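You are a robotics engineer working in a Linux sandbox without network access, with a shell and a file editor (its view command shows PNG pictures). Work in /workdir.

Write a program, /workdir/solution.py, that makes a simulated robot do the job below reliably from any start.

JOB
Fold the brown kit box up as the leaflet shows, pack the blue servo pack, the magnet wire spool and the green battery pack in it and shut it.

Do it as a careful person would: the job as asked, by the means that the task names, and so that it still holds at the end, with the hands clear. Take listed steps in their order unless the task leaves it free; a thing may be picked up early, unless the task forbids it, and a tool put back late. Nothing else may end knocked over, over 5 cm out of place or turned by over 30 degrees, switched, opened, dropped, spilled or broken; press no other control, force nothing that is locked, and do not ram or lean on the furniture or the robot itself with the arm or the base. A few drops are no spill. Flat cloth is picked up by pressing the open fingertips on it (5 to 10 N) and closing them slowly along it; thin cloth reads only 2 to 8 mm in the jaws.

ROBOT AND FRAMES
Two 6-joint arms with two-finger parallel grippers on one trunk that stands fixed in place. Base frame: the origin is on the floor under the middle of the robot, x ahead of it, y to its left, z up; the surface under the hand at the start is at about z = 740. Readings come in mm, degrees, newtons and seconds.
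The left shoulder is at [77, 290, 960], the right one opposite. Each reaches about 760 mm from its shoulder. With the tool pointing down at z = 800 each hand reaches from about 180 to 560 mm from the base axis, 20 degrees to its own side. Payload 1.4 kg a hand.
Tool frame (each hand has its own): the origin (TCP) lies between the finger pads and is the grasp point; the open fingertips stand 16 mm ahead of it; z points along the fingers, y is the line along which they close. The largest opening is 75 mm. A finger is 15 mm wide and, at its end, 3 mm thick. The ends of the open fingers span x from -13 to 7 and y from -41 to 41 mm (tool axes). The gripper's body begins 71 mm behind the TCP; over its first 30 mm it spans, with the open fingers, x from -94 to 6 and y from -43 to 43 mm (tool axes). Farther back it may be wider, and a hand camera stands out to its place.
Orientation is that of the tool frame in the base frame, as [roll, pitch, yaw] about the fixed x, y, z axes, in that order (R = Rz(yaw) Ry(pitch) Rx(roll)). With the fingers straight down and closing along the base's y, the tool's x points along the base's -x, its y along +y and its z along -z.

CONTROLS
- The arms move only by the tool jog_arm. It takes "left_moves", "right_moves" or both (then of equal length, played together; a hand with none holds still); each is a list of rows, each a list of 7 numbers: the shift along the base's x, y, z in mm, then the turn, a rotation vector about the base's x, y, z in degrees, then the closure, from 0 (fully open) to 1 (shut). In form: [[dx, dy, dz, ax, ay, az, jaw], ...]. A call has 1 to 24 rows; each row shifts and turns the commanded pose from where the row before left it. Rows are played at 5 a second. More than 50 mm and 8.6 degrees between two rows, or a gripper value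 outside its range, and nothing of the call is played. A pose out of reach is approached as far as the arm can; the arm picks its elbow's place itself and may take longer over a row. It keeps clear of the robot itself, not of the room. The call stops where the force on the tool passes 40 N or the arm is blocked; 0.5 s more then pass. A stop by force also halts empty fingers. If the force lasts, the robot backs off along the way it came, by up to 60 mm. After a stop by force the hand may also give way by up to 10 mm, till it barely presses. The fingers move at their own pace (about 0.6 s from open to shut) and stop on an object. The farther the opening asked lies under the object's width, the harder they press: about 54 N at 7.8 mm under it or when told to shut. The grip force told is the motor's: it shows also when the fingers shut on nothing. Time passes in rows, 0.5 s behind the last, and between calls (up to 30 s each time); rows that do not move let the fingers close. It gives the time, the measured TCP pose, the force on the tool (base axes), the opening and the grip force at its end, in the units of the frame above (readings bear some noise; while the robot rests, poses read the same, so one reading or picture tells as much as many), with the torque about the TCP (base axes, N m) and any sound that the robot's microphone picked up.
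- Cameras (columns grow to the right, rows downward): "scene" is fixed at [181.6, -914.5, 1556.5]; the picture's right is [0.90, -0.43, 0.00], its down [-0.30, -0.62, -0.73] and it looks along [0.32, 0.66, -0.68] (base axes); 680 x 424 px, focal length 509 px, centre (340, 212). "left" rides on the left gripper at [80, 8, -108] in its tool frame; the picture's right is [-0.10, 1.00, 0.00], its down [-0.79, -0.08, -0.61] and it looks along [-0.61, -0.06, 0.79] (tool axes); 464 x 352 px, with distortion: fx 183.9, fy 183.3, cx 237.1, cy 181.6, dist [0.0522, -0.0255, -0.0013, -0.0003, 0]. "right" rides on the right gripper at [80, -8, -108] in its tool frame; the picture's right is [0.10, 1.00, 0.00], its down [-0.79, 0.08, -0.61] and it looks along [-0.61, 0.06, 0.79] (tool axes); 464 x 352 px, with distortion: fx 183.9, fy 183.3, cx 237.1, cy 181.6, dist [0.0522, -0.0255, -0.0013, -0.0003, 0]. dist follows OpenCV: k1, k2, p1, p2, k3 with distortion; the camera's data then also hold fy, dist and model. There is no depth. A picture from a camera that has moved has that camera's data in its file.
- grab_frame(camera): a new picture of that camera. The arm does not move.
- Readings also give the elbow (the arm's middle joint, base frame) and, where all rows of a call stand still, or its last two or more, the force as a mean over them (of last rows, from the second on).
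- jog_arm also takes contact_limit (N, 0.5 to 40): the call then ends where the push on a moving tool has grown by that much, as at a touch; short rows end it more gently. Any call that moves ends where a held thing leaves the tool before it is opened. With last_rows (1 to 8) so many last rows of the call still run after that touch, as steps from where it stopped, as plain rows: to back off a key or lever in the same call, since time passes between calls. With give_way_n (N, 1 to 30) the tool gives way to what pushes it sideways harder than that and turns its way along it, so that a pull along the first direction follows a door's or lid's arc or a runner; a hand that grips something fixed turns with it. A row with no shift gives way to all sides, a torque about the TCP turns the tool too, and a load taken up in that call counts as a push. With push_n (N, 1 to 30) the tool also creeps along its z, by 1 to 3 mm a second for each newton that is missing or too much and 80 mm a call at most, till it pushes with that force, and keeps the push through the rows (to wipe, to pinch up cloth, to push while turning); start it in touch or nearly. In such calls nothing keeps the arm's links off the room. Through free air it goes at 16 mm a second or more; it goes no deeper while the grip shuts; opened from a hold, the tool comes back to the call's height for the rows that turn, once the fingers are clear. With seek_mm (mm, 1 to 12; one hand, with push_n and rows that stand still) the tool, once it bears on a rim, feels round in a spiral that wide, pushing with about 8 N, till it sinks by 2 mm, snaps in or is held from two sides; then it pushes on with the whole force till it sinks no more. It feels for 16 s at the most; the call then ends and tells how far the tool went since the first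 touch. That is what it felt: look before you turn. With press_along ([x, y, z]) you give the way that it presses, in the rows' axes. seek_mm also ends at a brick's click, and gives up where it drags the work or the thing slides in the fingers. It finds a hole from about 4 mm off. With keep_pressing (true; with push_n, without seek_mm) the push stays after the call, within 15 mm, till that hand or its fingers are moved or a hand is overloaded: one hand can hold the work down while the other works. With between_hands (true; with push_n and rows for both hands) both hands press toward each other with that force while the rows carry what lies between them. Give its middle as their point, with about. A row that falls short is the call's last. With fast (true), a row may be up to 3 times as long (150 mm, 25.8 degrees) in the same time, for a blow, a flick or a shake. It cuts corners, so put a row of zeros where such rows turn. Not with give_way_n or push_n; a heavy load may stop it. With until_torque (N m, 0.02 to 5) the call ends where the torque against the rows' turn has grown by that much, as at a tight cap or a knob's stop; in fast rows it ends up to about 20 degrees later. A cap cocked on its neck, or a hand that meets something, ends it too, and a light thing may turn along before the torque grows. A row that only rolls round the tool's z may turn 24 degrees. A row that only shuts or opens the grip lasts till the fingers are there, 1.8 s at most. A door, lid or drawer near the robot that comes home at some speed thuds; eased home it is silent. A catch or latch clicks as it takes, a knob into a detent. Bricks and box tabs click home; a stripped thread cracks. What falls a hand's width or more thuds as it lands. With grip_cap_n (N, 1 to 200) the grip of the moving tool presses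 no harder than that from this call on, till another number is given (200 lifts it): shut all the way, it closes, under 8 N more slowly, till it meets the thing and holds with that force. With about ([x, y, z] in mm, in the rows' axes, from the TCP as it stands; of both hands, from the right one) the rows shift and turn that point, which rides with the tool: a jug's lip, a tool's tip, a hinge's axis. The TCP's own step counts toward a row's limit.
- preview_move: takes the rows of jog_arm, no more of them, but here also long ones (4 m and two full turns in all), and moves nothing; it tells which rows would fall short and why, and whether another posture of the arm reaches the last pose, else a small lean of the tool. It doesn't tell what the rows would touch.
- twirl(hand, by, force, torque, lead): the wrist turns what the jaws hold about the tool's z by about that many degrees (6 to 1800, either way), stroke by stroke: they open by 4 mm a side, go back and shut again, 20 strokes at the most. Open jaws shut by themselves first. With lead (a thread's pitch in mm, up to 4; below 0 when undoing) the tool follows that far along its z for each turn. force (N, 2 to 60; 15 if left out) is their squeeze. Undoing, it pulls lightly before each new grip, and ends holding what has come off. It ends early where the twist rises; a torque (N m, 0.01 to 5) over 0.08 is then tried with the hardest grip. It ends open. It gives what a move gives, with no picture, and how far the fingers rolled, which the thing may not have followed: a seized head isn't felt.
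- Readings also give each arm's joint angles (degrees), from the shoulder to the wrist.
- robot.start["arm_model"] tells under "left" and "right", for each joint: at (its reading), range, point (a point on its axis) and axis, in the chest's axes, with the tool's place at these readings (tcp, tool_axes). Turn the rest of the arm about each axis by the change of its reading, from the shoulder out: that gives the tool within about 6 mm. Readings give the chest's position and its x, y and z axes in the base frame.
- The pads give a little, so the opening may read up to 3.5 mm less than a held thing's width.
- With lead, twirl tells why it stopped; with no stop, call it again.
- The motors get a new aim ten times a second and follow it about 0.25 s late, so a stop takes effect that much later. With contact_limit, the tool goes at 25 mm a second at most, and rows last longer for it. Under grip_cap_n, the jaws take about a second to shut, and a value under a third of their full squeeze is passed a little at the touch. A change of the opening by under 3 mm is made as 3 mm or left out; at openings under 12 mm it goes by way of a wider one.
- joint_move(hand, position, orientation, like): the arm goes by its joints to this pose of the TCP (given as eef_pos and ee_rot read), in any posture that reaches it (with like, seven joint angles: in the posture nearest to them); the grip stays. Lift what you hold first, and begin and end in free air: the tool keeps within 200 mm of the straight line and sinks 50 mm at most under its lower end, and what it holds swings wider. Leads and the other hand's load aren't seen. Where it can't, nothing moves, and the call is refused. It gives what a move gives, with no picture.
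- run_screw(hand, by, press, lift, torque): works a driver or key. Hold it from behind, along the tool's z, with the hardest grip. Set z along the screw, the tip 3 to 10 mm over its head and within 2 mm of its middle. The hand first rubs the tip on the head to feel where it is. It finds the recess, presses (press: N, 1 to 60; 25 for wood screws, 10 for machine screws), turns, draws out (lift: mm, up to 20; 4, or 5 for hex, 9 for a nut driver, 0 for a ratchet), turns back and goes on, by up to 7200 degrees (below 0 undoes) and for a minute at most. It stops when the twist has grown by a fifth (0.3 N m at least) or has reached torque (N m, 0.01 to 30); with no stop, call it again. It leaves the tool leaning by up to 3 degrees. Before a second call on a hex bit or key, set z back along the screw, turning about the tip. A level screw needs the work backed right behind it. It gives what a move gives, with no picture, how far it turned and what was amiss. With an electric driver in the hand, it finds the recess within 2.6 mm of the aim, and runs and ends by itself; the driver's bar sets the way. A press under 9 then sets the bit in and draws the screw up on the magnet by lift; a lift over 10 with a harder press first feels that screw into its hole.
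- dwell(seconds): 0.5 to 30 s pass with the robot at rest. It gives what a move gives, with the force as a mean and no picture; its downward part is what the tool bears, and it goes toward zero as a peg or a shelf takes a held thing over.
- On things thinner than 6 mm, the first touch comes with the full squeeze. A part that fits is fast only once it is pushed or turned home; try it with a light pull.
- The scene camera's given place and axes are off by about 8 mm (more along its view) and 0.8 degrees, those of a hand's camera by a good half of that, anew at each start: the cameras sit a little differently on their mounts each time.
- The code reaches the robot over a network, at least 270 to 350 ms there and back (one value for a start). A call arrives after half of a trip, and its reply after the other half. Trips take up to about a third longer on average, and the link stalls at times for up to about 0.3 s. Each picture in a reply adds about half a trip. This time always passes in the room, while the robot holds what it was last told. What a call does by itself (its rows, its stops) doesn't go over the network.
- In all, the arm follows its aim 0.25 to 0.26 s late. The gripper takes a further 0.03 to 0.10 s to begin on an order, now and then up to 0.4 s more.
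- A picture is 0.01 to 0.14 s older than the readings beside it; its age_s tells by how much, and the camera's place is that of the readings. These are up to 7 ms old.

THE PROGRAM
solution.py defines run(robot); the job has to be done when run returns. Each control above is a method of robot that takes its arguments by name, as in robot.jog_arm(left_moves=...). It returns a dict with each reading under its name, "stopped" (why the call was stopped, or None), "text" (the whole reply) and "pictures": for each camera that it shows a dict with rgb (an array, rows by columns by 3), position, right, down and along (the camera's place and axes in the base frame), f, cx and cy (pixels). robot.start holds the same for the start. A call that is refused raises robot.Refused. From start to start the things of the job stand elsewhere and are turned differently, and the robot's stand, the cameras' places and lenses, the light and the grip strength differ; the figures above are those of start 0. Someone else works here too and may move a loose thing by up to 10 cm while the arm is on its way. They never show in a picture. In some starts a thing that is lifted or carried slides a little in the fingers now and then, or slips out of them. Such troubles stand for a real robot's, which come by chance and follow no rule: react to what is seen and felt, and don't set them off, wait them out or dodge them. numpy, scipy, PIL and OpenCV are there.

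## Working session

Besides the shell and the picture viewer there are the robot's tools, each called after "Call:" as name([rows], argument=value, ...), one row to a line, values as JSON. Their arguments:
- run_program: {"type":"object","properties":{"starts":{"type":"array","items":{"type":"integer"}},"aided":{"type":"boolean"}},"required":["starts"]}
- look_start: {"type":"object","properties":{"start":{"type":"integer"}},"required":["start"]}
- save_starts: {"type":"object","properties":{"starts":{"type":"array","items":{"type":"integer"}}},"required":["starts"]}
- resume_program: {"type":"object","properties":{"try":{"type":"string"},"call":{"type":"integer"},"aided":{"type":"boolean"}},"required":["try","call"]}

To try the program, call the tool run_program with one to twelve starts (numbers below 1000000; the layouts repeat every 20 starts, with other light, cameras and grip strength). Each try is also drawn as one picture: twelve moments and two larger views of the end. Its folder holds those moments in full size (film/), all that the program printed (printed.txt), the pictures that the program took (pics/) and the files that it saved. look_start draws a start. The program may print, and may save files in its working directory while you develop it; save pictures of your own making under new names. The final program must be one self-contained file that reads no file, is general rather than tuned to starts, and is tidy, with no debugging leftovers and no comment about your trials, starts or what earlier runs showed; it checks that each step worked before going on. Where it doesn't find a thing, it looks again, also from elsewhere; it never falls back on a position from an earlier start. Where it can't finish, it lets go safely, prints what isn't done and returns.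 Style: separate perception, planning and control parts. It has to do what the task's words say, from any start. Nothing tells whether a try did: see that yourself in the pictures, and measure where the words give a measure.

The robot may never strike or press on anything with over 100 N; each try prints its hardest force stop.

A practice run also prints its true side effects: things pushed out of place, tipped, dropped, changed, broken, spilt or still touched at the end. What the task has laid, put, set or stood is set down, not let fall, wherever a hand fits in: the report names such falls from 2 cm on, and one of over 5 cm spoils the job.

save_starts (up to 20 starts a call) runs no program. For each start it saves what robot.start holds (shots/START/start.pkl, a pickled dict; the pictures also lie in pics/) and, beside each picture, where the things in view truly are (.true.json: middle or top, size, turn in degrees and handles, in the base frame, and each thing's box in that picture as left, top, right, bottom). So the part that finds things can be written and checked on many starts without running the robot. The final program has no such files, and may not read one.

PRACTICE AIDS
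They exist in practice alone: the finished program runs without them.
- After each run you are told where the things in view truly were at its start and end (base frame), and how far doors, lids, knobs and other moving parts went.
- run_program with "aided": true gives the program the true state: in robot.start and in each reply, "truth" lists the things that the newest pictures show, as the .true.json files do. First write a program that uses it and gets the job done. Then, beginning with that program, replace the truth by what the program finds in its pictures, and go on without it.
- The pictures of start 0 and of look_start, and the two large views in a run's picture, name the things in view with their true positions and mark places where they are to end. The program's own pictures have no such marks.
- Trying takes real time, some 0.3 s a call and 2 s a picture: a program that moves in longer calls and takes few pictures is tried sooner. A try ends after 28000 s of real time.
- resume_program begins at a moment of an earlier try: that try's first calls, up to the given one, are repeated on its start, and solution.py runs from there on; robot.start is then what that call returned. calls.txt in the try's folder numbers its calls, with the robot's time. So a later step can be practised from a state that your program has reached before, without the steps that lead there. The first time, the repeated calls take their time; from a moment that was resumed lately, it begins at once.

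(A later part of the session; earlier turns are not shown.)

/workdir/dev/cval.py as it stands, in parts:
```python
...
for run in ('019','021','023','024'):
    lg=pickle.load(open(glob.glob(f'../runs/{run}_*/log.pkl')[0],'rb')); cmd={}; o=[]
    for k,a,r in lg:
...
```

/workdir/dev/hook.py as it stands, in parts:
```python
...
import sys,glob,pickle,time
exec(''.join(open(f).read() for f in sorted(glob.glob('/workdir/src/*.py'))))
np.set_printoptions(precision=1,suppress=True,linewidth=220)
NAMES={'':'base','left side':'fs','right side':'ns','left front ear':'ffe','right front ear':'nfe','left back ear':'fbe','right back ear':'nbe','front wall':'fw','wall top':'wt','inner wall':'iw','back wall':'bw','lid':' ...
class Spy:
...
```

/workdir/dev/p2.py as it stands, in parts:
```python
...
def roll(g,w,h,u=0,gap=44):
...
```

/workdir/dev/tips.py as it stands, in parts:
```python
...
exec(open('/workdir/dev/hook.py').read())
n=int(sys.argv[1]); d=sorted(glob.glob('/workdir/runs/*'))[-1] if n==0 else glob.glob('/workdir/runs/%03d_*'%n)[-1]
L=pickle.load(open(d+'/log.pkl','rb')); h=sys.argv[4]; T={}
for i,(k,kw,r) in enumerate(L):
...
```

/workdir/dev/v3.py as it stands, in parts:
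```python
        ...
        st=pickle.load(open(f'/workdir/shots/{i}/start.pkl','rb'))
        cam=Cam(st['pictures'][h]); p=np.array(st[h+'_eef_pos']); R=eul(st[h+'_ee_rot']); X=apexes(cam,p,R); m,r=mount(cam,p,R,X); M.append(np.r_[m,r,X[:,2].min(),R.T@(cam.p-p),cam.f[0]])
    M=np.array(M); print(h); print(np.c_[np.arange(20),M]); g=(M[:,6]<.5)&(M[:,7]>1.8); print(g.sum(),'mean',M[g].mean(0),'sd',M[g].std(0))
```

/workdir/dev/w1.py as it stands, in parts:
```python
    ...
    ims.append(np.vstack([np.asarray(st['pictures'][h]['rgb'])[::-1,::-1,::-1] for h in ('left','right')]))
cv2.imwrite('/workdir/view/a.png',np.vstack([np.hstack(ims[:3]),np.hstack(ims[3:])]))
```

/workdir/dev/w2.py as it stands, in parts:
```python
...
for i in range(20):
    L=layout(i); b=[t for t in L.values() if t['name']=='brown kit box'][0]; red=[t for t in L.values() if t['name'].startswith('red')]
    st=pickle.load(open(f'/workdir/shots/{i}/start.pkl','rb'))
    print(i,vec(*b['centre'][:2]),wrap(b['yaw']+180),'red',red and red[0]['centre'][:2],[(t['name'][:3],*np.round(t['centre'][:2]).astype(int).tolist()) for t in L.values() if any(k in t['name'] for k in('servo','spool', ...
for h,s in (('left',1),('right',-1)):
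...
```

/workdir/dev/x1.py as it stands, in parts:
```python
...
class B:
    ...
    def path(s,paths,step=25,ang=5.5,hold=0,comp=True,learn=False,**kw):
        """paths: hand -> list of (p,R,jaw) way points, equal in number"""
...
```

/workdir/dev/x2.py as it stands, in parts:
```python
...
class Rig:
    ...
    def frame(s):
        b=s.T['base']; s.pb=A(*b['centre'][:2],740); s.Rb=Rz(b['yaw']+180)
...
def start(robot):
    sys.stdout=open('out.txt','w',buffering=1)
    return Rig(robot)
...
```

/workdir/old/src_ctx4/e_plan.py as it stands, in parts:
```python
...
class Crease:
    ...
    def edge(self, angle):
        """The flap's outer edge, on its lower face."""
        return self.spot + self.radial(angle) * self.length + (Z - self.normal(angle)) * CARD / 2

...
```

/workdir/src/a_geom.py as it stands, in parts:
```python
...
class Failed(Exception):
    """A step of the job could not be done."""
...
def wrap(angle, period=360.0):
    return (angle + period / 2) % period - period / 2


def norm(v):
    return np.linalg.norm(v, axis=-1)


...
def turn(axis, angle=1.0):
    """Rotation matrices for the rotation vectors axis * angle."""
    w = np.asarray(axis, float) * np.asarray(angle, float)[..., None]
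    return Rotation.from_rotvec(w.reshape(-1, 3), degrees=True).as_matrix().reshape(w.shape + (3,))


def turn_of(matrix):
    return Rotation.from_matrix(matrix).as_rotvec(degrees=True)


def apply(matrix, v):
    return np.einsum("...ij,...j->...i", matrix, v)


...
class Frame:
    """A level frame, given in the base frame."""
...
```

```bash
cd /workdir; cat > src/c_box.py <<'E'


# =====================================================================================================
# The box: panels on creases.  A fold angle is 0 on the flat blank and 90 on the finished box.
# =====================================================================================================

CARD = 2.7


@dataclass(frozen=True)
class Panel:
    """hinge is a point of the crease to the parent, out leads from it into the panel; all on the flat blank."""
    parent: str
    hinge: tuple
    out: tuple
    outline: tuple


def strip(parent, start, end, half_width, half_end=None):
    """A panel across the blank."""
    half_end = half_end or half_width
    return Panel(parent, (0, start), (0, np.sign(end - start)), ((half_width, start), (half_end, end), (-half_end, end), (-half_width, start)))


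def side_panels(name, side):
    def panel(parent, hinge, out, *outline):
        return Panel(parent, (side * hinge[0], hinge[1]), (side * out[0], out[1]), tuple((side * x, y) for x, y in outline))

    wall = name + " side"
    return {wall: panel("floor", (84, 0), (1, 0), (84, -71.2), (133.4, -71.2), (133.4, 71.2), (84, 71.2)),
            name + " front ear": panel(wall, (0, 71.2), (0, 1), (87, 71.2), (131, 71.2), (131, 112), (120, 129.8), (87, 129.8)),
            name + " back ear": panel(wall, (0, -71.2), (0, -1), (87, -71.2), (131, -71.2), (131, -108), (120, -126.4), (87, -126.4)),
            name + " wing": panel("lid", (79.5, 0), (1, 0), (79.5, -128), (93, -135), (107, -151), (121, -176), (121, -240), (79.5, -256))}


PANELS = {"floor": strip(None, -74.5, 74.5, 84), "front wall": strip("floor", 74.5, 123.7, 84),
          "wall top": strip("front wall", 123.7, 130.3, 81), "inner wall": strip("wall top", 130.3, 176, 80.5, 79.5),
          "back wall": strip("floor", -74.5, -123.7, 84), "lid": strip("back wall", -123.7, -262.7, 79.5),
          "flap": strip("lid", -262.7, -302.7, 75, 63), **side_panels("far", 1), **side_panels("near", -1)}
PANEL_NAMES = list(PANELS)
PARENTS = [PANEL_NAMES.index(panel.parent or "floor") for panel in PANELS.values()]
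HINGES = vec(*[(*panel.hinge, 0) for panel in PANELS.values()])
HINGE_AXES = np.cross([(*panel.out, 0) for panel in PANELS.values()], Z)


def panel_numbers(*names):
    return [PANEL_NAMES.index(name) for name in names]


def carried_by(number):
    """A panel and all that hang on it."""
    return [number] + [k for child, parent in enumerate(PARENTS) if parent == number != child for k in carried_by(child)]


def panel_sides(panel):
    """Start, end and outward normal of each side of a panel."""
    corners = vec(*[(*corner, 0) for corner in panel.outline])
    for a, b in zip(corners, np.roll(corners, -1, 0)):
        normal = np.cross(b - a, Z) / norm(b - a)
        yield a, b, normal * np.sign(normal @ (a - corners.mean(0)))


PANEL_BOUNDS = vec(*[([(*normal[:2], -normal @ a) for a, _, normal in panel_sides(panel)] * 2)[:6] for panel in PANELS.values()])


class Rims:
    """Points along the sides of all panels; crease is the panel whose fold the side lies on, 0 for a cut edge."""

    def __init__(self, step=7.0):
        found = [(number, a + (b - a) * share, normal) for number, panel in enumerate(PANELS.values())
                 for a, b, normal in panel_sides(panel) if norm(b - a) > 10
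                 for share in np.linspace(0, 1, 2 * round(norm(b - a) / step) + 1)[1::2]]
        self.panel, self.place, self.normal = map(np.array, zip(*found))
        self.along = np.cross(Z, self.normal)
        beyond = np.c_[(self.place + self.normal)[:, :2], np.ones(len(found))]
        inside = (np.einsum("pkj,nj->npk", PANEL_BOUNDS, beyond) < 0).all(-1)
        self.crease = np.where(inside.any(1), np.maximum(inside.argmax(1), self.panel), 0)


RIMS = Rims()


class Shape:
    """The box with its panels at given fold angles, in the box frame."""

    def __init__(self, angles):
        self.angles = angles
        self.axes, self.origins = turn(HINGE_AXES, angles), np.tile(CARD / 2 * Z, (len(PANELS), 1))
        for k, parent in list(enumerate(PARENTS))[1:]:
            self.axes[k] = self.axes[parent] @ self.axes[k]
            self.origins[k] = self.origins[parent] + (self.axes[parent] - self.axes[k]) @ HINGES[k]

    def place(self, panels, flat):
        return self.origins[panels] + apply(self.axes[panels], flat)

    def rim_points(self):
        return self.place(RIMS.panel, RIMS.place)

    def first_hit(self, eye, points, skip):
        """How far behind each point its line of sight first meets a panel other than skip."""
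        local_eye = apply(np.swapaxes(self.axes, 1, 2), eye - self.origins)
        rays = (points - eye) @ self.axes
        share = -local_eye[:, 2:] / (rays[..., 2] + 1e-9)
        hits = local_eye[:, None, :2] + share[..., None] * rays[..., :2]
        inside = (hits @ np.swapaxes(PANEL_BOUNDS[..., :2], 1, 2) + PANEL_BOUNDS[:, None, :, 2] < 0).all(-1) & (share > 0)
        inside[skip, np.arange(len(points))] = False
        return (np.where(inside, share, 99).min(0) - 1) * norm(points - eye)
E
cat > src/d1_sight.py <<'E'


# =====================================================================================================
# Perception: pictures and their colours
# =====================================================================================================

def chroma(rgb):
    """Warmth and greenness of colours, whatever their brightness."""
    r, g, b = np.moveaxis(np.log(rgb + 6.0), -1, 0)
    return np.stack([r - b, g - (r + b) / 2], -1)


def sample(image, pixels):
    """An image's values at a stack of pixel places; 0 outside of it."""
    flat = np.clip(pixels, -9, 9999).reshape(-1, 2).astype(np.float32)
    padded = np.vstack([flat, np.zeros((-len(flat) % 512, 2), np.float32)]).reshape(-1, 512, 2)
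    values = cv2.remap(image, padded, None, cv2.INTER_LINEAR) if len(flat) else np.zeros((0, 0) + image.shape[2:])
    return values.reshape(-1, *image.shape[2:])[:len(flat)].reshape(pixels.shape[:-1] + image.shape[2:])


@dataclass
class Eye:
    """A camera's place and its axes (right, down, along)."""
    place: np.ndarray
    axes: np.ndarray

    def to_base(self, frame):
        return Eye(frame.to_base(self.place), frame.axes @ self.axes)

    def from_base(self, frame):
        return Eye(frame.from_base(self.place), frame.axes.T @ self.axes)

    def moved(self, twist, pivot=ZERO):
        """Shifted and turned about a pivot by a stack of six-vectors."""
        spin = turn(twist[..., 3:])
        return Eye(pivot + twist[..., :3] + apply(spin, self.place - pivot), spin @ self.axes)


class Picture:
    """A picture with its lens.  After tint, card and table tell how far a pixel looks like either."""

    def __init__(self, data):
        self.rgb = cv2.GaussianBlur(np.asarray(data["rgb"], np.float32), (0, 0), 0.7)
        self.light = np.log(self.rgb.mean(-1) + 6)
        self.chroma = chroma(self.rgb)
        self.focal, self.centre = vec(data["f"], data.get("fy", data["f"])), vec(data["cx"], data["cy"])
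        self.distortion = vec(*data.get("dist", [0] * 5))
        axes = Rotation.from_matrix(vec(data["right"], data["down"], data["along"]).T).as_matrix()
        self.eye = Eye(vec(*data["position"]), axes)
        self.card = self.table = self.clear = None

    def project(self, eye, points):
        """Pixel places of points; what lies behind the camera comes out far outside of the picture."""
        local = (points - eye.place[..., None, :]) @ eye.axes
        x, y = np.moveaxis(local[..., :2] / np.maximum(local[..., 2:], 1), -1, 0)
        square = np.minimum(x * x + y * y, 3)
        k1, k2, p1, p2, k3 = self.distortion
        scale = 1 + square * (k1 + square * (k2 + square * k3)) + 2 * p1 * y + 2 * p2 * x
        return np.stack([x * scale + p2 * square, y * scale + p1 * square], -1) * self.focal + self.centre

    def tint(self, palette):
        way = palette.card - palette.table
        off = self.chroma - palette.table
        warmth = off @ way / (way @ way)
        astray = np.abs(off @ vec(-way[1], way[0])) / (way @ way)
        dark = self.light < palette.light - 0.55
        self.card = (ramp(warmth, 0.15, 0.85) * ramp(astray - 0.1 * warmth, 0.3, 0.18) * ramp(warmth, 2.6, 2.1)).astype(np.float32)
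        self.table = (ramp(np.abs(warmth), 0.85, 0.15) * ramp(astray, 0.3, 0.18) * ~dark).astype(np.float32)
        hand = cv2.morphologyEx((dark & (np.abs(warmth) < 0.6) & (astray < 0.3)).astype(np.uint8), cv2.MORPH_OPEN, np.ones((5, 5)))
        self.clear = 1 - cv2.dilate(hand, np.ones((5, 5))).astype(np.float32)
        return self


def ramp(value, low, high):
    return np.clip((value - low) / (high - low), 0, 1)


@dataclass
class Palette:
    """How one camera shows the table and the card, and how bright the card is."""
    table: np.ndarray
    card: np.ndarray
    light: float

    @classmethod
    def learn(cls, pictures):
        """From the work place: the table is the brightest thing there, and the card the commonest warm one."""
        spots = np.stack(np.meshgrid(np.arange(240, 620, 6.0), np.arange(-260, 260, 6.0), [TABLE_Z]), -1).reshape(-1, 3)
        colours = np.vstack([sample(picture.rgb, picture.project(picture.eye, spots)) for picture in pictures])
        colours = colours[colours.min(-1) > 0]
        light, hue = np.log(colours.mean(-1) + 6), chroma(colours)
        table = np.median(hue[colours[:, 2] >= np.percentile(colours[:, 2], 75)], 0)
        off = hue - table
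        warm = (off[:, 0] > 0.3) & (off[:, 0] < 1.2) & (np.abs(off[:, 1]) < 0.2) & (light > np.percentile(light, 90) - 1)
        if warm.sum() < 50:
            raise Failed("no card is in view")
        return cls(table, np.median(hue[warm], 0), np.median(light[warm]))
E
cat > dev/data.py <<'E'
"""pictures of earlier runs with the truth"""
import glob,pickle,sys,time,os
exec(''.join(open(f).read() for f in sorted(glob.glob('/workdir/src/*.py'))))
np.set_printoptions(precision=1,suppress=True,linewidth=220)
def tname(n):
    n=n.replace('brown kit box','').strip()
    return {'':'floor','lid flap':'flap'}.get(n,n.replace('left','far').replace('right','near').replace('lid wing','wing'))
def pics(run):
    """yields dict(cam,data,state,frame,angles,fresh,T,i)"""
    log=pickle.load(open(glob.glob('/workdir/runs/'+run+'*/log.pkl')[0] if '_' not in run else '/workdir/runs/'+run+'/log.pkl','rb'))
    T={}; st=None; out=[]
    for i,(k,d,r) in enumerate(log):
        seen={tname(t['name']):t for t in r.get('truth',[])}; T.update(seen)
        if 'left_eef_pos' in r: st=r
        for cam,data in (r.get('pictures') or {}).items():
            if st is None or 'floor' not in T: continue
            b=T['floor']; out.append(dict(cam=cam,data=data,state=st,frame=Frame(vec(*b['centre'][:2],740),wrap(b['yaw']+180)),
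                angles=vec(*[T.get(n,{}).get('now',np.nan) if n!='floor' else 0 for n in PANEL_NAMES]),fresh=np.array([n in seen for n in PANEL_NAMES]),T=dict(T),i=i,run=run))
    return out
def grid(ims,cols,out='/workdir/view/a.png'):
    ims=list(ims)
    while len(ims)%cols: ims.append(np.zeros_like(ims[0]))
    cv2.imwrite(out,np.vstack([np.hstack(ims[i:i+cols]) for i in range(0,len(ims),cols)]))
E
cat > dev/w3.py <<'E'
exec(open('/workdir/dev/data.py').read())
print(len(RIMS.panel),(RIMS.crease>0).sum())
ims=[]
for i in range(20):
    st=pickle.load(open(f'/workdir/shots/{i}/start.pkl','rb')); row=[]
    for c in ('scene','left','right'):
        p=Picture(st['pictures'][c]); pal=Palette.learn([p]); p.tint(pal); row+=[np.round(pal.table,2),np.round(pal.card-pal.table,2),round(float(np.exp(pal.light)))]
        if i in(0,5,9,12): ims.append(cv2.resize((np.dstack([p.table*.6+(1-p.clear)*0,p.table*.6+(1-p.clear)*.5,np.maximum(p.card,p.table*.6)])*255).clip(0,255).astype(np.uint8),(464,352)))
    np.set_printoptions(precision=2); print(i,*row)
grid(ims,3)
E
python dev/w3.py
```

```text
759 482
0 [ 0.03 -0.  ] [0.45 0.05] 168 [0.09 0.  ] [0.48 0.05] 160 [0.03 0.01] [0.55 0.04] 176
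1 [0.17 0.03] [0.43 0.05] 128 [0.12 0.04] [0.43 0.05] 118 [0.13 0.03] [0.44 0.05] 132
2 [0.08 0.02] [0.41 0.05] 123 [0.11 0.02] [0.41 0.05] 144 [0.16 0.01] [0.41 0.05] 134
3 [0.24 0.04] [0.45 0.05] 104 [0.15 0.03] [0.43 0.06] 140 [0.26 0.01] [0.45 0.05] 110
4 [0.01 0.03] [0.42 0.05] 126 [0.05 0.02] [0.42 0.05] 164 [0.09 0.02] [0.42 0.05] 138
5 [-0.05  0.01] [0.42 0.04] 120 [-0.08  0.01] [0.43 0.04] 116 [-0.02 -0.01] [0.42 0.04] 116
6 [0.13 0.02] [0.41 0.06] 142 [0.13 0.04] [0.4  0.05] 161 [0.12 0.02] [0.41 0.06] 148
7 [0.1  0.04] [0.42 0.05] 106 [0.1  0.04] [0.41 0.05] 118 [0.14 0.03] [0.42 0.05] 113
8 [0.05 0.  ] [0.42 0.05] 120 [0.05 0.01] [0.43 0.05] 110 [0.02 0.01] [0.42 0.05] 120
9 [0.11 0.  ] [0.39 0.05] 160 [0.06 0.  ] [0.38 0.05] 152 [ 0.11 -0.  ] [0.39 0.05] 139
10 [ 0.21 -0.  ] [0.4  0.06] 141 [0.19 0.  ] [0.38 0.05] 158 [0.17 0.01] [0.39 0.05] 162
11 [ 0.05 -0.  ] [0.42 0.05] 132 [ 0.08 -0.  ] [0.42 0.05] 132 [0.02 0.  ] [0.42 0.05] 146
12 [0.07 0.01] [0.43 0.05] 112 [0.07 0.01] [0.43 0.05] 133 [0.11 0.  ] [0.44 0.05] 125
13 [0.07 0.01] [0.4  0.05] 178 [0. 0.] [0.44 0.05] 195 [0.09 0.01] [0.4  0.05] 166
14 [0.1  0.01] [0.41 0.05] 152 [0.07 0.02] [0.42 0.05] 141 [0.04 0.03] [0.41 0.05] 141
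15 [0.12 0.01] [0.42 0.05] 142 [0.18 0.01] [0.42 0.05] 123 [0.18 0.02] [0.42 0.05] 134
16 [0.06 0.01] [0.4  0.05] 145 [ 0.05 -0.  ] [0.4  0.05] 142 [0.1 0. ] [0.4  0.05] 152
17 [0.06 0.01] [0.4  0.05] 161 [0.11 0.01] [0.4  0.05] 147 [0.11 0.01] [0.4  0.06] 149
18 [0.05 0.  ] [0.41 0.05] 147 [0.01 0.  ] [0.4  0.05] 141 [0.03 0.01] [0.41 0.05] 128
19 [0.04 0.01] [0.41 0.05] 133 [0.05 0.01] [0.41 0.05] 119 [0.13 0.02] [0.41 0.05] 140
```

View /workdir/view/a.png

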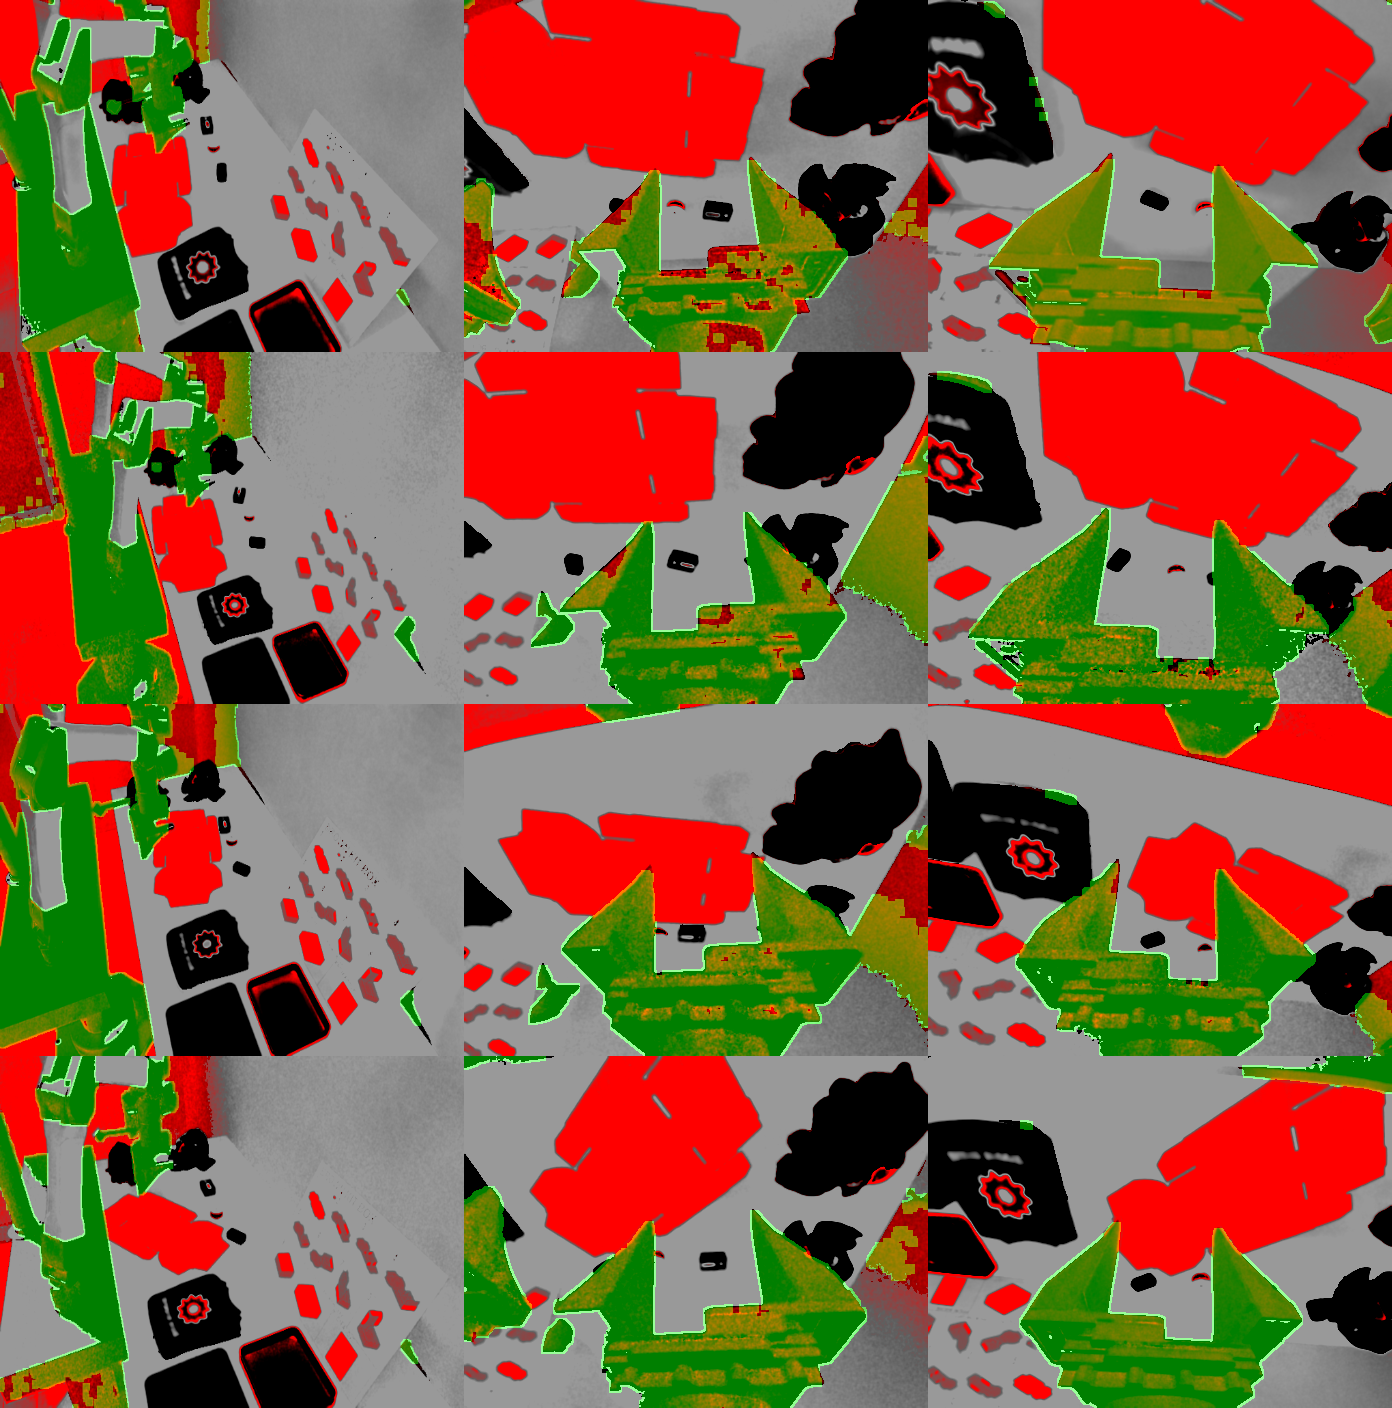

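```bash
cd /workdir; python - <<'E'
s=open('src/d1_sight.py').read()
s=s.replace("(dark & (np.abs(warmth) < 0.6) & (astray < 0.3))","(dark & (np.abs(warmth - 0.15) < 0.75) & (astray < 0.3))")
open('src/d1_sight.py','w').write(s)
E
cat > src/d2_fit.py <<'E'


# =====================================================================================================
# Perception: the box in a picture
# =====================================================================================================

KNOWN = 4.0    # a fold that is known to within this many degrees helps to place the box


class Edges:
    """The rim points of a shape that a camera sees.  Those with no card behind them make the outline."""

    def __init__(self, picture, eye, shape, panels):
        keep = np.isin(RIMS.panel, panels) & ((RIMS.crease == 0) | (np.abs(shape.angles[RIMS.crease]) > 25))
        panel, flat, crease = RIMS.panel[keep], RIMS.place[keep], RIMS.crease[keep] > 0
        axes, middle = shape.axes[panel], shape.place(panel, flat)
        outward, along = apply(axes, RIMS.normal[keep]), apply(axes, RIMS.along[keep])
        across = np.cross(along, middle - eye.place)
        across *= (np.sign((across * outward).sum(-1)) / norm(across))[:, None]
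        face = np.sign((across * axes[..., 2]).sum(-1))[:, None] * CARD / 2 * Z
        behind = shape.first_hit(eye.place, shape.place(panel, flat + face) + 4 * across, panel)
        self.outline = behind > 1000
        hidden = shape.first_hit(eye.place, middle, panel) < np.where(crease, -5, -1)
        flat = flat + face * (self.outline | ~crease)[:, None]
        points = shape.place(panel, flat)
        pixels = picture.project(eye, points)
        run = picture.project(eye, points + along) - pixels
        normal = run[:, ::-1] * vec(1, -1) / np.maximum(norm(run), 1e-6)[:, None]
        normal *= np.sign(((picture.project(eye, points + across) - pixels) * normal).sum(-1))[:, None]
        keep = ~hidden & (self.outline | crease | (behind > 6))
        self.panel, self.flat, self.points, self.across, self.pixels, self.normal, self.outline = (
            values[keep] for values in (panel, flat, points, across, pixels, normal, self.outline))
        self.weight = np.minimum(norm(run[keep]), 1) * np.where(self.outline, 1, np.where(crease[keep], 0.3, 0.6))

    def profiles(self, picture, offsets):
        """How well the picture shows each edge at these offsets (-1 to 1), and whether that place can be seen."""
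        def at(image, beside):
            return sample(image, self.pixels[:, None] + self.normal[:, None] * (offsets + beside)[:, None])

        inner, outer = at(picture.card, -1.5), at(picture.card, 1.5)
        step = np.abs(at(picture.light, 1.2) - at(picture.light, -1.2))
        fit = np.where(self.outline[:, None], inner - outer, np.tanh(step / 0.2) * np.minimum(inner, outer))
        return fit - 0.5 * at(picture.table, -3) - 0.5 * at(picture.table, 3) * ~self.outline[:, None], at(picture.clear, 0)

    def evidence(self, picture):
        fit, seen = self.profiles(picture, vec(-1, 0, 1))
        return ((fit.max(1) - 0.3) * seen[:, 1]) @ self.weight


@dataclass
class Sighting:
    """The camera's pose in the box frame and the folds, how far they are in doubt, and the share of the
    outline that was found where it belongs."""
    eye: Eye
    angles: np.ndarray
    doubts: np.ndarray
    play: np.ndarray
    match: float
    support: float

    @property
    def good(self):
        return self.match > 0.7 and self.support > 12


def pose_play(eye, slide, spin, shift, tilt, pivot=None):
    """The twists of a camera that a slid box and a camera that is off its given pose can make, one per column."""
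    lever = -(eye.place if pivot is None else pivot)
    return np.column_stack([np.r_[slide * X, ZERO], np.r_[slide * Y, ZERO], np.r_[ZERO, spin * Z]]
                           + [np.r_[shift * axis, ZERO] for axis in (X, Y, Z)]
                           + [np.r_[np.cross(np.radians(tilt) * axis, lever), tilt * axis] for axis in (X, Y, Z)])


def align(picture, eye, shape, panels, play, count):
    """The likeliest camera pose for an outline, found by sampling ever more narrowly."""
    edges = Edges(picture, eye, shape, panels)
    points, across, weight = (values[edges.outline][::2] for values in (edges.points, edges.across, edges.weight))
    side = (picture.card - picture.table - 0.5 * (1 - picture.card - picture.table)) * picture.clear
    random = np.random.default_rng(0)
    draws = np.vstack([np.zeros(play.shape[1]), 1.3 * random.normal(size=(count, play.shape[1]))])
    for spread, margin in ((0.5, 14), (0.3, 10), (0.18, 7), (0.1, 5), (0.06, 4), (0.035, 3), (0, 2.5)):
        eyes = eye.moved(draws @ play.T)
        inside, outside = (sample(side, picture.project(eyes, points + way * margin * across)) for way in (-1, 1))
        merit = (np.minimum(inside, 0.3) - np.maximum(outside, -0.3) + np.maximum(inside, 0) * np.maximum(-outside, 0)) @ weight
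        best = draws[np.argsort(0.3 * (draws ** 2).sum(-1) - merit)[:count // 40]]
        draws = np.vstack([best, best[random.integers(len(best), size=count // 2) // 2] + spread * random.normal(size=(count // 2, play.shape[1]))])
    return best[0]


def find_fold(picture, eye, angles, number, doubts, expected):
    """The angle of one fold that explains the picture best."""
    moving = carried_by(number)
    sure = [k for k in moving if k == number or doubts[k] <= KNOWN]
    steps = np.arange(-2.5 * doubts[number], 2.5 * doubts[number], 1.5)
    merits = [Edges(picture, eye, Shape(np.where(np.arange(len(angles)) == number, expected + step, angles)), sure).evidence(picture)
              for step in steps]
    return expected + steps[np.argmax(merits - 0.5 * (steps / doubts[number]) ** 2)]


def fit_box(picture, eye, angles, doubts, play, count=600):
    """Fit the camera's pose and the folds to a picture, from expected values and how far they may be off."""
    everything = range(len(PANELS))
    loose = [k for k in everything if doubts[k] > KNOWN]
    unsure = {k for number in loose for k in carried_by(number)}
    twist = align(picture, eye, Shape(angles), [k for k in everything if k not in unsure], play, count)
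    free = np.flatnonzero(doubts > 0.2)
    values = np.r_[twist, np.zeros(len(free))]

    def unpack(values):
        folds = angles.copy()
        folds[free] += doubts[free] * values[len(twist):]
        return eye.moved(play @ values[:len(twist)]), Shape(folds)

    def polish(panels, reach):
        edges = Edges(picture, *unpack(values), panels)
        offsets = np.arange(-reach, reach + 0.1, 0.5)
        fit, seen = edges.profiles(picture, offsets)
        peak = (np.maximum(fit, 0) * seen * np.exp(-0.5 * (offsets / reach) ** 2)) ** 6
        peak *= np.abs(offsets - offsets[peak.argmax(1), None]) <= 1.5
        offset = peak @ offsets / (peak.sum(1) + 1e-12)
        found = (fit * seen).max(1) > 0.35

        def misses(values):
            moved, shape = unpack(values)
            return ((picture.project(moved, shape.place(edges.panel, edges.flat)) - edges.pixels) * edges.normal).sum(-1)

        slopes = np.column_stack([misses(values + 0.02 * step) / 0.02 for step in np.eye(len(values))])
        change = 0 * values
        for _ in range(4):
            weight = 0.4 * edges.weight * found / (1 + ((slopes @ change - offset) / (reach / 2.5)) ** 2)
            knowledge = slopes.T @ (weight[:, None] * slopes) + np.eye(len(values))
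            change = np.linalg.solve(knowledge, slopes.T @ (weight * offset) - values)
        values[:] += change
        expected = edges.weight * edges.outline * (seen.min(1) > 0.9)
        return np.linalg.inv(knowledge), expected @ (found & (np.abs(offset) < 1.5)), expected.sum()

    for reach in (5, 3):
        polish([k for k in everything if k not in unsure], reach)
    pending = doubts.copy()
    for number in loose:
        moved, shape = unpack(values)
        angle = find_fold(picture, moved, shape.angles, number, pending, angles[number])
        values[len(twist) + list(free).index(number)], pending[number] = (angle - angles[number]) / doubts[number], 0
    for reach in (4, 3, 2.5):
        spread, support, expected = polish(everything, reach)
    moved, shape = unpack(values)
    left = doubts.copy()
    left[free] *= np.sqrt(np.diag(spread)[len(twist):])
    play = play @ np.linalg.cholesky(spread[:len(twist), :len(twist)])
    return Sighting(moved, shape.angles, left, play, support / max(expected, 1), support)
E
cat >> dev/data.py <<'E'
def overlay(p,eye,angles,text='',flip=True,sc=1.4):
    im=cv2.resize(p.rgb[...,::-1].clip(0,255).astype(np.uint8),None,fx=sc,fy=sc,interpolation=cv2.INTER_CUBIC); e=Edges(p,eye,Shape(angles),range(15))
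    for x,o,c in zip(e.pixels,e.outline,sample(p.clear,e.pixels)):
        if c>.5: cv2.circle(im,tuple(np.round(((x+.5)*sc-.5)*8).astype(int).tolist()),9,(0,0,255) if o else (255,255,0),-1,cv2.LINE_AA,3)
    if im.shape[1]/im.shape[0]<1.5: im=im[::-1,::-1].copy()
    else: im=cv2.resize(im[int(60*sc):int(320*sc),int(70*sc):int(413*sc)],(round(464*sc),round(352*sc)))
    cv2.putText(im,text,(4,18),0,.55,(0,255,255),2); return im
E
cat > dev/w4.py <<'E'
exec(open('/workdir/dev/data.py').read())
ims=[]
for run in sorted(glob.glob('/workdir/runs/059*')):
    D=pics(os.path.basename(run)); row=[]
    for cam in ('scene','left','right'):
        d=[x for x in D if x['cam']==cam]; P=[Picture(x['data']) for x in d]; pal=Palette.learn(P)
        for x,p in zip(d,P):
            p.tint(pal); t=time.time()
            if cam=='scene':
                eye=p.eye.from_base(Frame(vec(380,30,740),0.)); s=fit_box(p,eye,np.zeros(15),np.zeros(15),pose_play(eye,60,17,6,.6),6000)
            else:
                eye=p.eye.from_base(x['frame']); s=fit_box(p,eye,np.zeros(15),np.zeros(15),pose_play(eye,8,1,10,4,eye.place+60*Z),2500)
            true=p.eye.from_base(x['frame']); rot=turn_of(s.eye.axes@true.axes.T)
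            row.append('%s%.2f/%.0f r%.0f'%(cam[0],s.match,s.support,norm(rot))+('' if s.good else '!!'))
            if not s.good or s.match<.85: ims.append(overlay(p,s.eye,s.angles,run[-7:]+row[-1],sc=1))
    print(run[-7:],' '.join(row),'%.2fs'%(time.time()-t))
if ims: grid(ims[:12],4)
E
python dev/w4.py
```

```text
_start1 s1.00/54 r1 s0.99/42 r1 l1.00/73 r4 l1.00/58 r3 l0.83/71 r4 l0.92/36 r4 l0.83/51 r4 r0.98/89 r3 r1.00/57 r3 r1.00/60 r3 r1.00/37 r3 r0.85/82 r3 0.12s
start10 s1.00/64 r1 s1.00/38 r1 l0.99/70 r3 l0.98/49 r4 l0.96/59 r4 l0.88/60 r3 l0.93/69 r4 r0.99/83 r3 r0.99/60 r3 r1.00/90 r3 r1.00/76 r3 r0.99/69 r3 0.13s
start12 s1.00/60 r0 s1.00/45 r0 l0.96/78 r2 l0.97/58 r2 l0.97/64 r3 l1.00/62 r2 l0.90/108 r2 r0.97/85 r5 r1.00/51 r5 r0.96/83 r5 r1.00/69 r4 r0.95/97 r4 0.13s
start17 s0.97/108 r1 s0.97/109 r1 l0.97/98 r5 l1.00/69 r5 l0.91/82 r5 l1.00/71 r5 l0.90/88 r6 r0.70/31 r4!! r1.00/61 r4 r1.00/100 r5 r0.99/71 r5 r0.99/99 r4 0.12s
start18 s0.88/61 r1 s0.86/51 r1 l0.98/98 r4 l1.00/38 r3 l0.84/54 r3 l1.00/13 r3 l0.97/40 r4 r0.98/106 r4 r1.00/85 r3 r0.99/64 r4 r1.00/52 r3 r1.00/76 r4 0.13s
_start3 s1.00/60 r0 s0.99/29 r1 l1.00/94 r5 l1.00/51 r4 l0.92/86 r6 l0.92/57 r6 l0.92/86 r6 r0.98/91 r3 r1.00/55 r2 r1.00/73 r3 r1.00/47 r3 r0.99/103 r3 0.13s
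_start6 s0.92/68 r0 s0.92/56 r0 l0.89/82 r3 l0.91/54 r2 l0.72/57 r2 l0.99/48 r3 l0.81/66 r3 r0.99/89 r3 r1.00/83 r4 r0.86/73 r3 r1.00/67 r3 r0.90/79 r4 0.12s
_start9 s1.00/53 r0 s1.00/35 r0 l0.99/85 r2 l1.00/66 r1 l0.92/84 r2 l1.00/73 r2 l1.00/39 r2 r0.98/74 r5 r1.00/38 r4 r0.99/50 r5 r1.00/66 r5 r1.00/53 r5 0.13s
```

View /workdir/view/a.png

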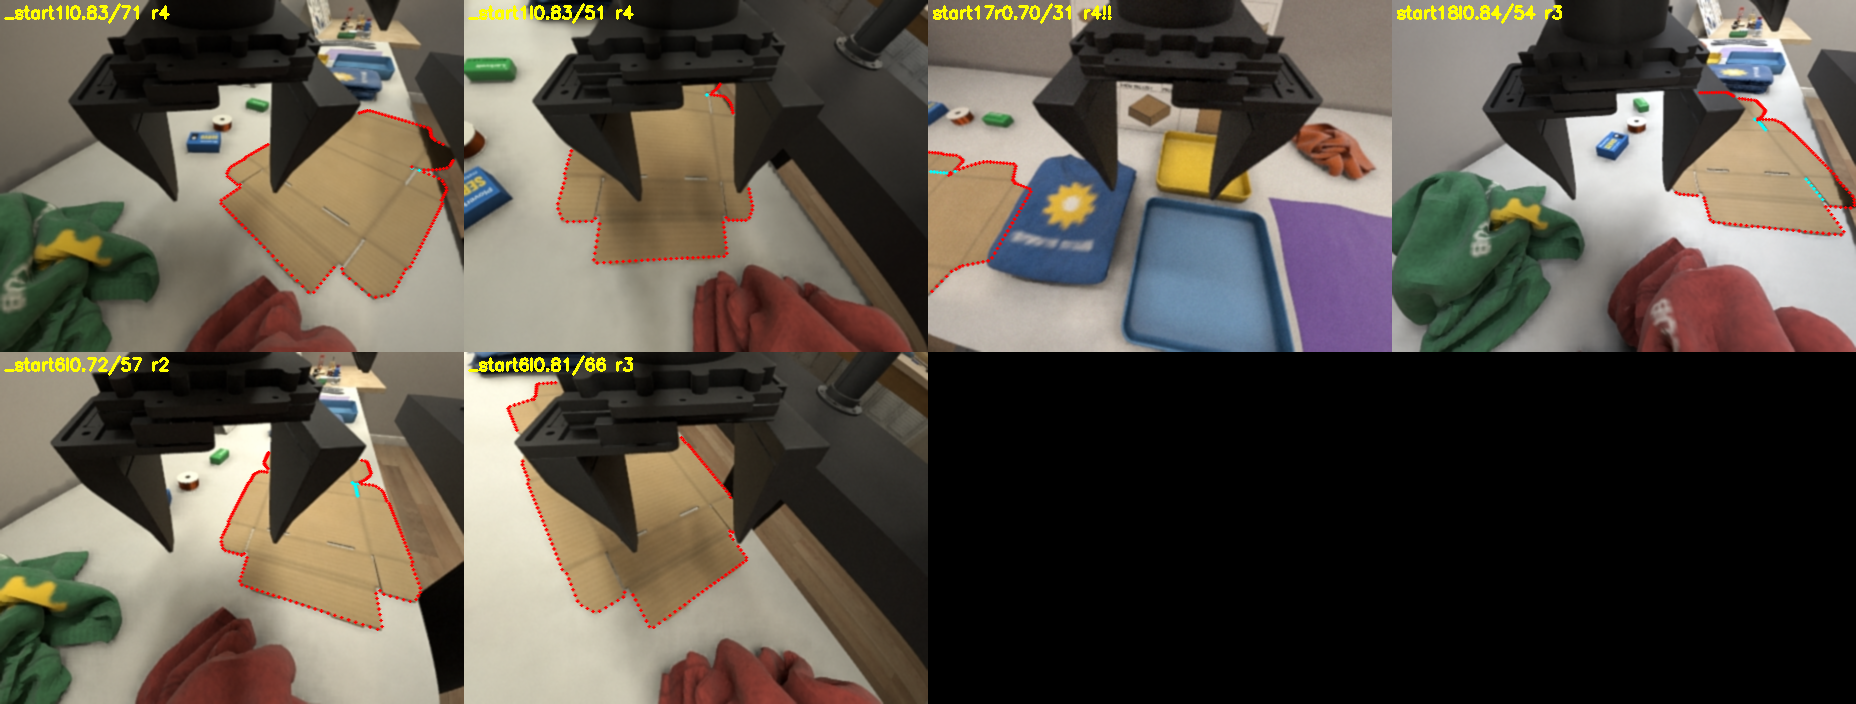

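```bash
cd /workdir; cat > dev/w5.py <<'E'
exec(open('/workdir/dev/data.py').read())
rng=np.random.default_rng(1); ims=[]; pals={}
for cam in ('left','right','scene'):
    pals[cam]=Palette.learn([Picture(pickle.load(open('/workdir/shots/15/start.pkl','rb'))['pictures'][cam])])
runs=sys.argv[1].split(','); N=0; bad=0; E=[]
for run in runs:
  for x in pics(run):
    if x['cam']=='scene': continue
    a=x['angles'].copy()
    for k,n in enumerate(PANEL_NAMES):
        if np.isnan(a[k]):
            o=n.replace('far','X').replace('near','far').replace('X','near'); a[k]=np.nan_to_num(a[PANEL_NAMES.index(o)])
    p=Picture(x['data']).tint(pals[x['cam']]); true=p.eye.from_base(x['frame'])
    locked=a[PANEL_NAMES.index('inner wall')]>85
    d=np.where(np.abs(a)<2,0,2.5); cand=[k for k in range(15) if abs(a[k])>=2 and x['fresh'][k] and not(locked and ('front' in PANEL_NAMES[k] or 'side' in PANEL_NAMES[k] or k in(2,3)))]
    ref=fit_box(p,true,a,d,pose_play(true,.5,.2,5,1))
    loose=list(rng.permutation(cand)[:2]); d[loose]=10; a0=a+d*rng.normal(size=15)*.8
    play=pose_play(true,6,2,3,.7); eye=true.moved(pose_play(true,6,2,0,0)@rng.normal(size=9)); t=time.time()
    s=fit_box(p,eye,a0,d,play); t=time.time()-t
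    tip=lambda e:e.place+e.axes@vec(0,-15,145)
    err=tip(s.eye)-tip(ref.eye); ae=[(s.angles-a)[k] for k in loose]; N+=1; E.append(err)
    line='%s/%d%s m%.2f/%.0f ref%.2f tip%s %s'%(run,x['i'],x['cam'][0],s.match,s.support,ref.match,err,' '.join('%s %.0f%+.0f(%.1f)'%(PANEL_NAMES[k],a[k],e,s.doubts[k]) for k,e in zip(loose,ae)))
    if not s.good or norm(err)>3 or any(abs(e)>5 and s.doubts[k]<4 for k,e in zip(loose,ae)):
        bad+=1; print(line,'%.2fs'%t); ims.append(overlay(p,s.eye,s.angles,line[:22],sc=1.1))
print(N,bad,np.median(np.abs(E),0))
if ims: grid(ims[:12],3)
E
python dev/w5.py 036,037,045,046,049,054
```

```text
036/15l m0.76/15 ref0.69 tip[-11.5  -6.3  -0.2] far side 80-4(9.4) near side 132-7(0.9) 0.08s
036/43r m0.93/25 ref1.00 tip[ 6.4 -0.7  2.8] near side 78-9(6.9) far wing 14-1(10.0) 0.08s
045/7l m0.92/51 ref0.87 tip[-0.1 -1.  -0.9] far wing 78+6(2.8) far side 80+2(1.3) 0.08s
045/12l m0.82/71 ref0.88 tip[-11.3 -10.5 -14.1] far side 82+15(0.8) near side 77+5(1.3) 0.09s
045/16l m0.77/64 ref0.95 tip[11.9 -5.  -5. ] far side 82+2(1.8) near side 77+15(0.7) 0.08s
045/38l m0.94/65 ref0.95 tip[10.2  3.  -6.7] far wing 78+3(10.0) near side 81+16(0.8) 0.09s
045/50r m0.91/62 ref0.81 tip[ 0.7 -1.6  2.5] far front ear 78+17(6.7) near side 81-1(1.6) 0.09s
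045/65l m0.81/45 ref0.81 tip[-0.5  0.1  0.6] far back ear 81-5(2.5) far front ear 78+3(0.9) 0.10s
045/73l m0.79/45 ref0.78 tip[0.3 0.3 0. ] wall top 4-3(2.4) far back ear 81-6(2.7) 0.09s
045/77l m0.80/49 ref0.81 tip[-4.2 -0.7  1.4] far side 83+1(1.3) near front ear 81+7(1.0) 0.10s
045/81l m0.86/48 ref0.81 tip[ 0.6 -0.3  0.5] far side 83-0(1.3) near side 82-6(1.0) 0.10s
045/112l m0.74/54 ref0.73 tip[-0.1 -0.5 -0.2] far side 82+4(1.9) far back ear 81+9(1.7) 0.10s
049/28l m0.48/29 ref0.85 tip[-3.9  0.8  1.6] near back ear 78+1(3.2) far back ear 81-5(2.4) 0.09s
054/39r m0.90/92 ref0.86 tip[0.1 1.7 4.3] far wing 79+0(5.0) lid -2+10(0.7) 0.10s
054/59r m0.95/78 ref0.96 tip[ 0.3 -7.7  2.4] far wing 79-2(4.0) near back ear 88+3(10.0) 0.10s
054/94r m0.00/0 ref0.00 tip[  2.1 -11.    0. ] far wing 79+19(10.0) back wall 15+13(10.0) 0.10s
054/96r m0.00/0 ref0.00 tip[-11. -16.   0.] back wall 15+10(10.0) far back ear 89+2(10.0) 0.11s
054/101r m0.59/52 ref0.87 tip[-2.5 -0.6 -0.4] far back ear 89-1(0.6) back wall 15-6(3.2) 0.10s
054/115r m0.74/96 ref0.91 tip[-3.3  2.6  3.6] near back ear 88+3(1.6) back wall 15+0(1.1) 0.10s
054/124r m0.65/68 ref0.66 tip[ 0.1  0.3 -0.1] far back ear 89+0(1.3) back wall 15+1(1.2) 0.10s
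61 20 [0.6 0.6 0.5]
```

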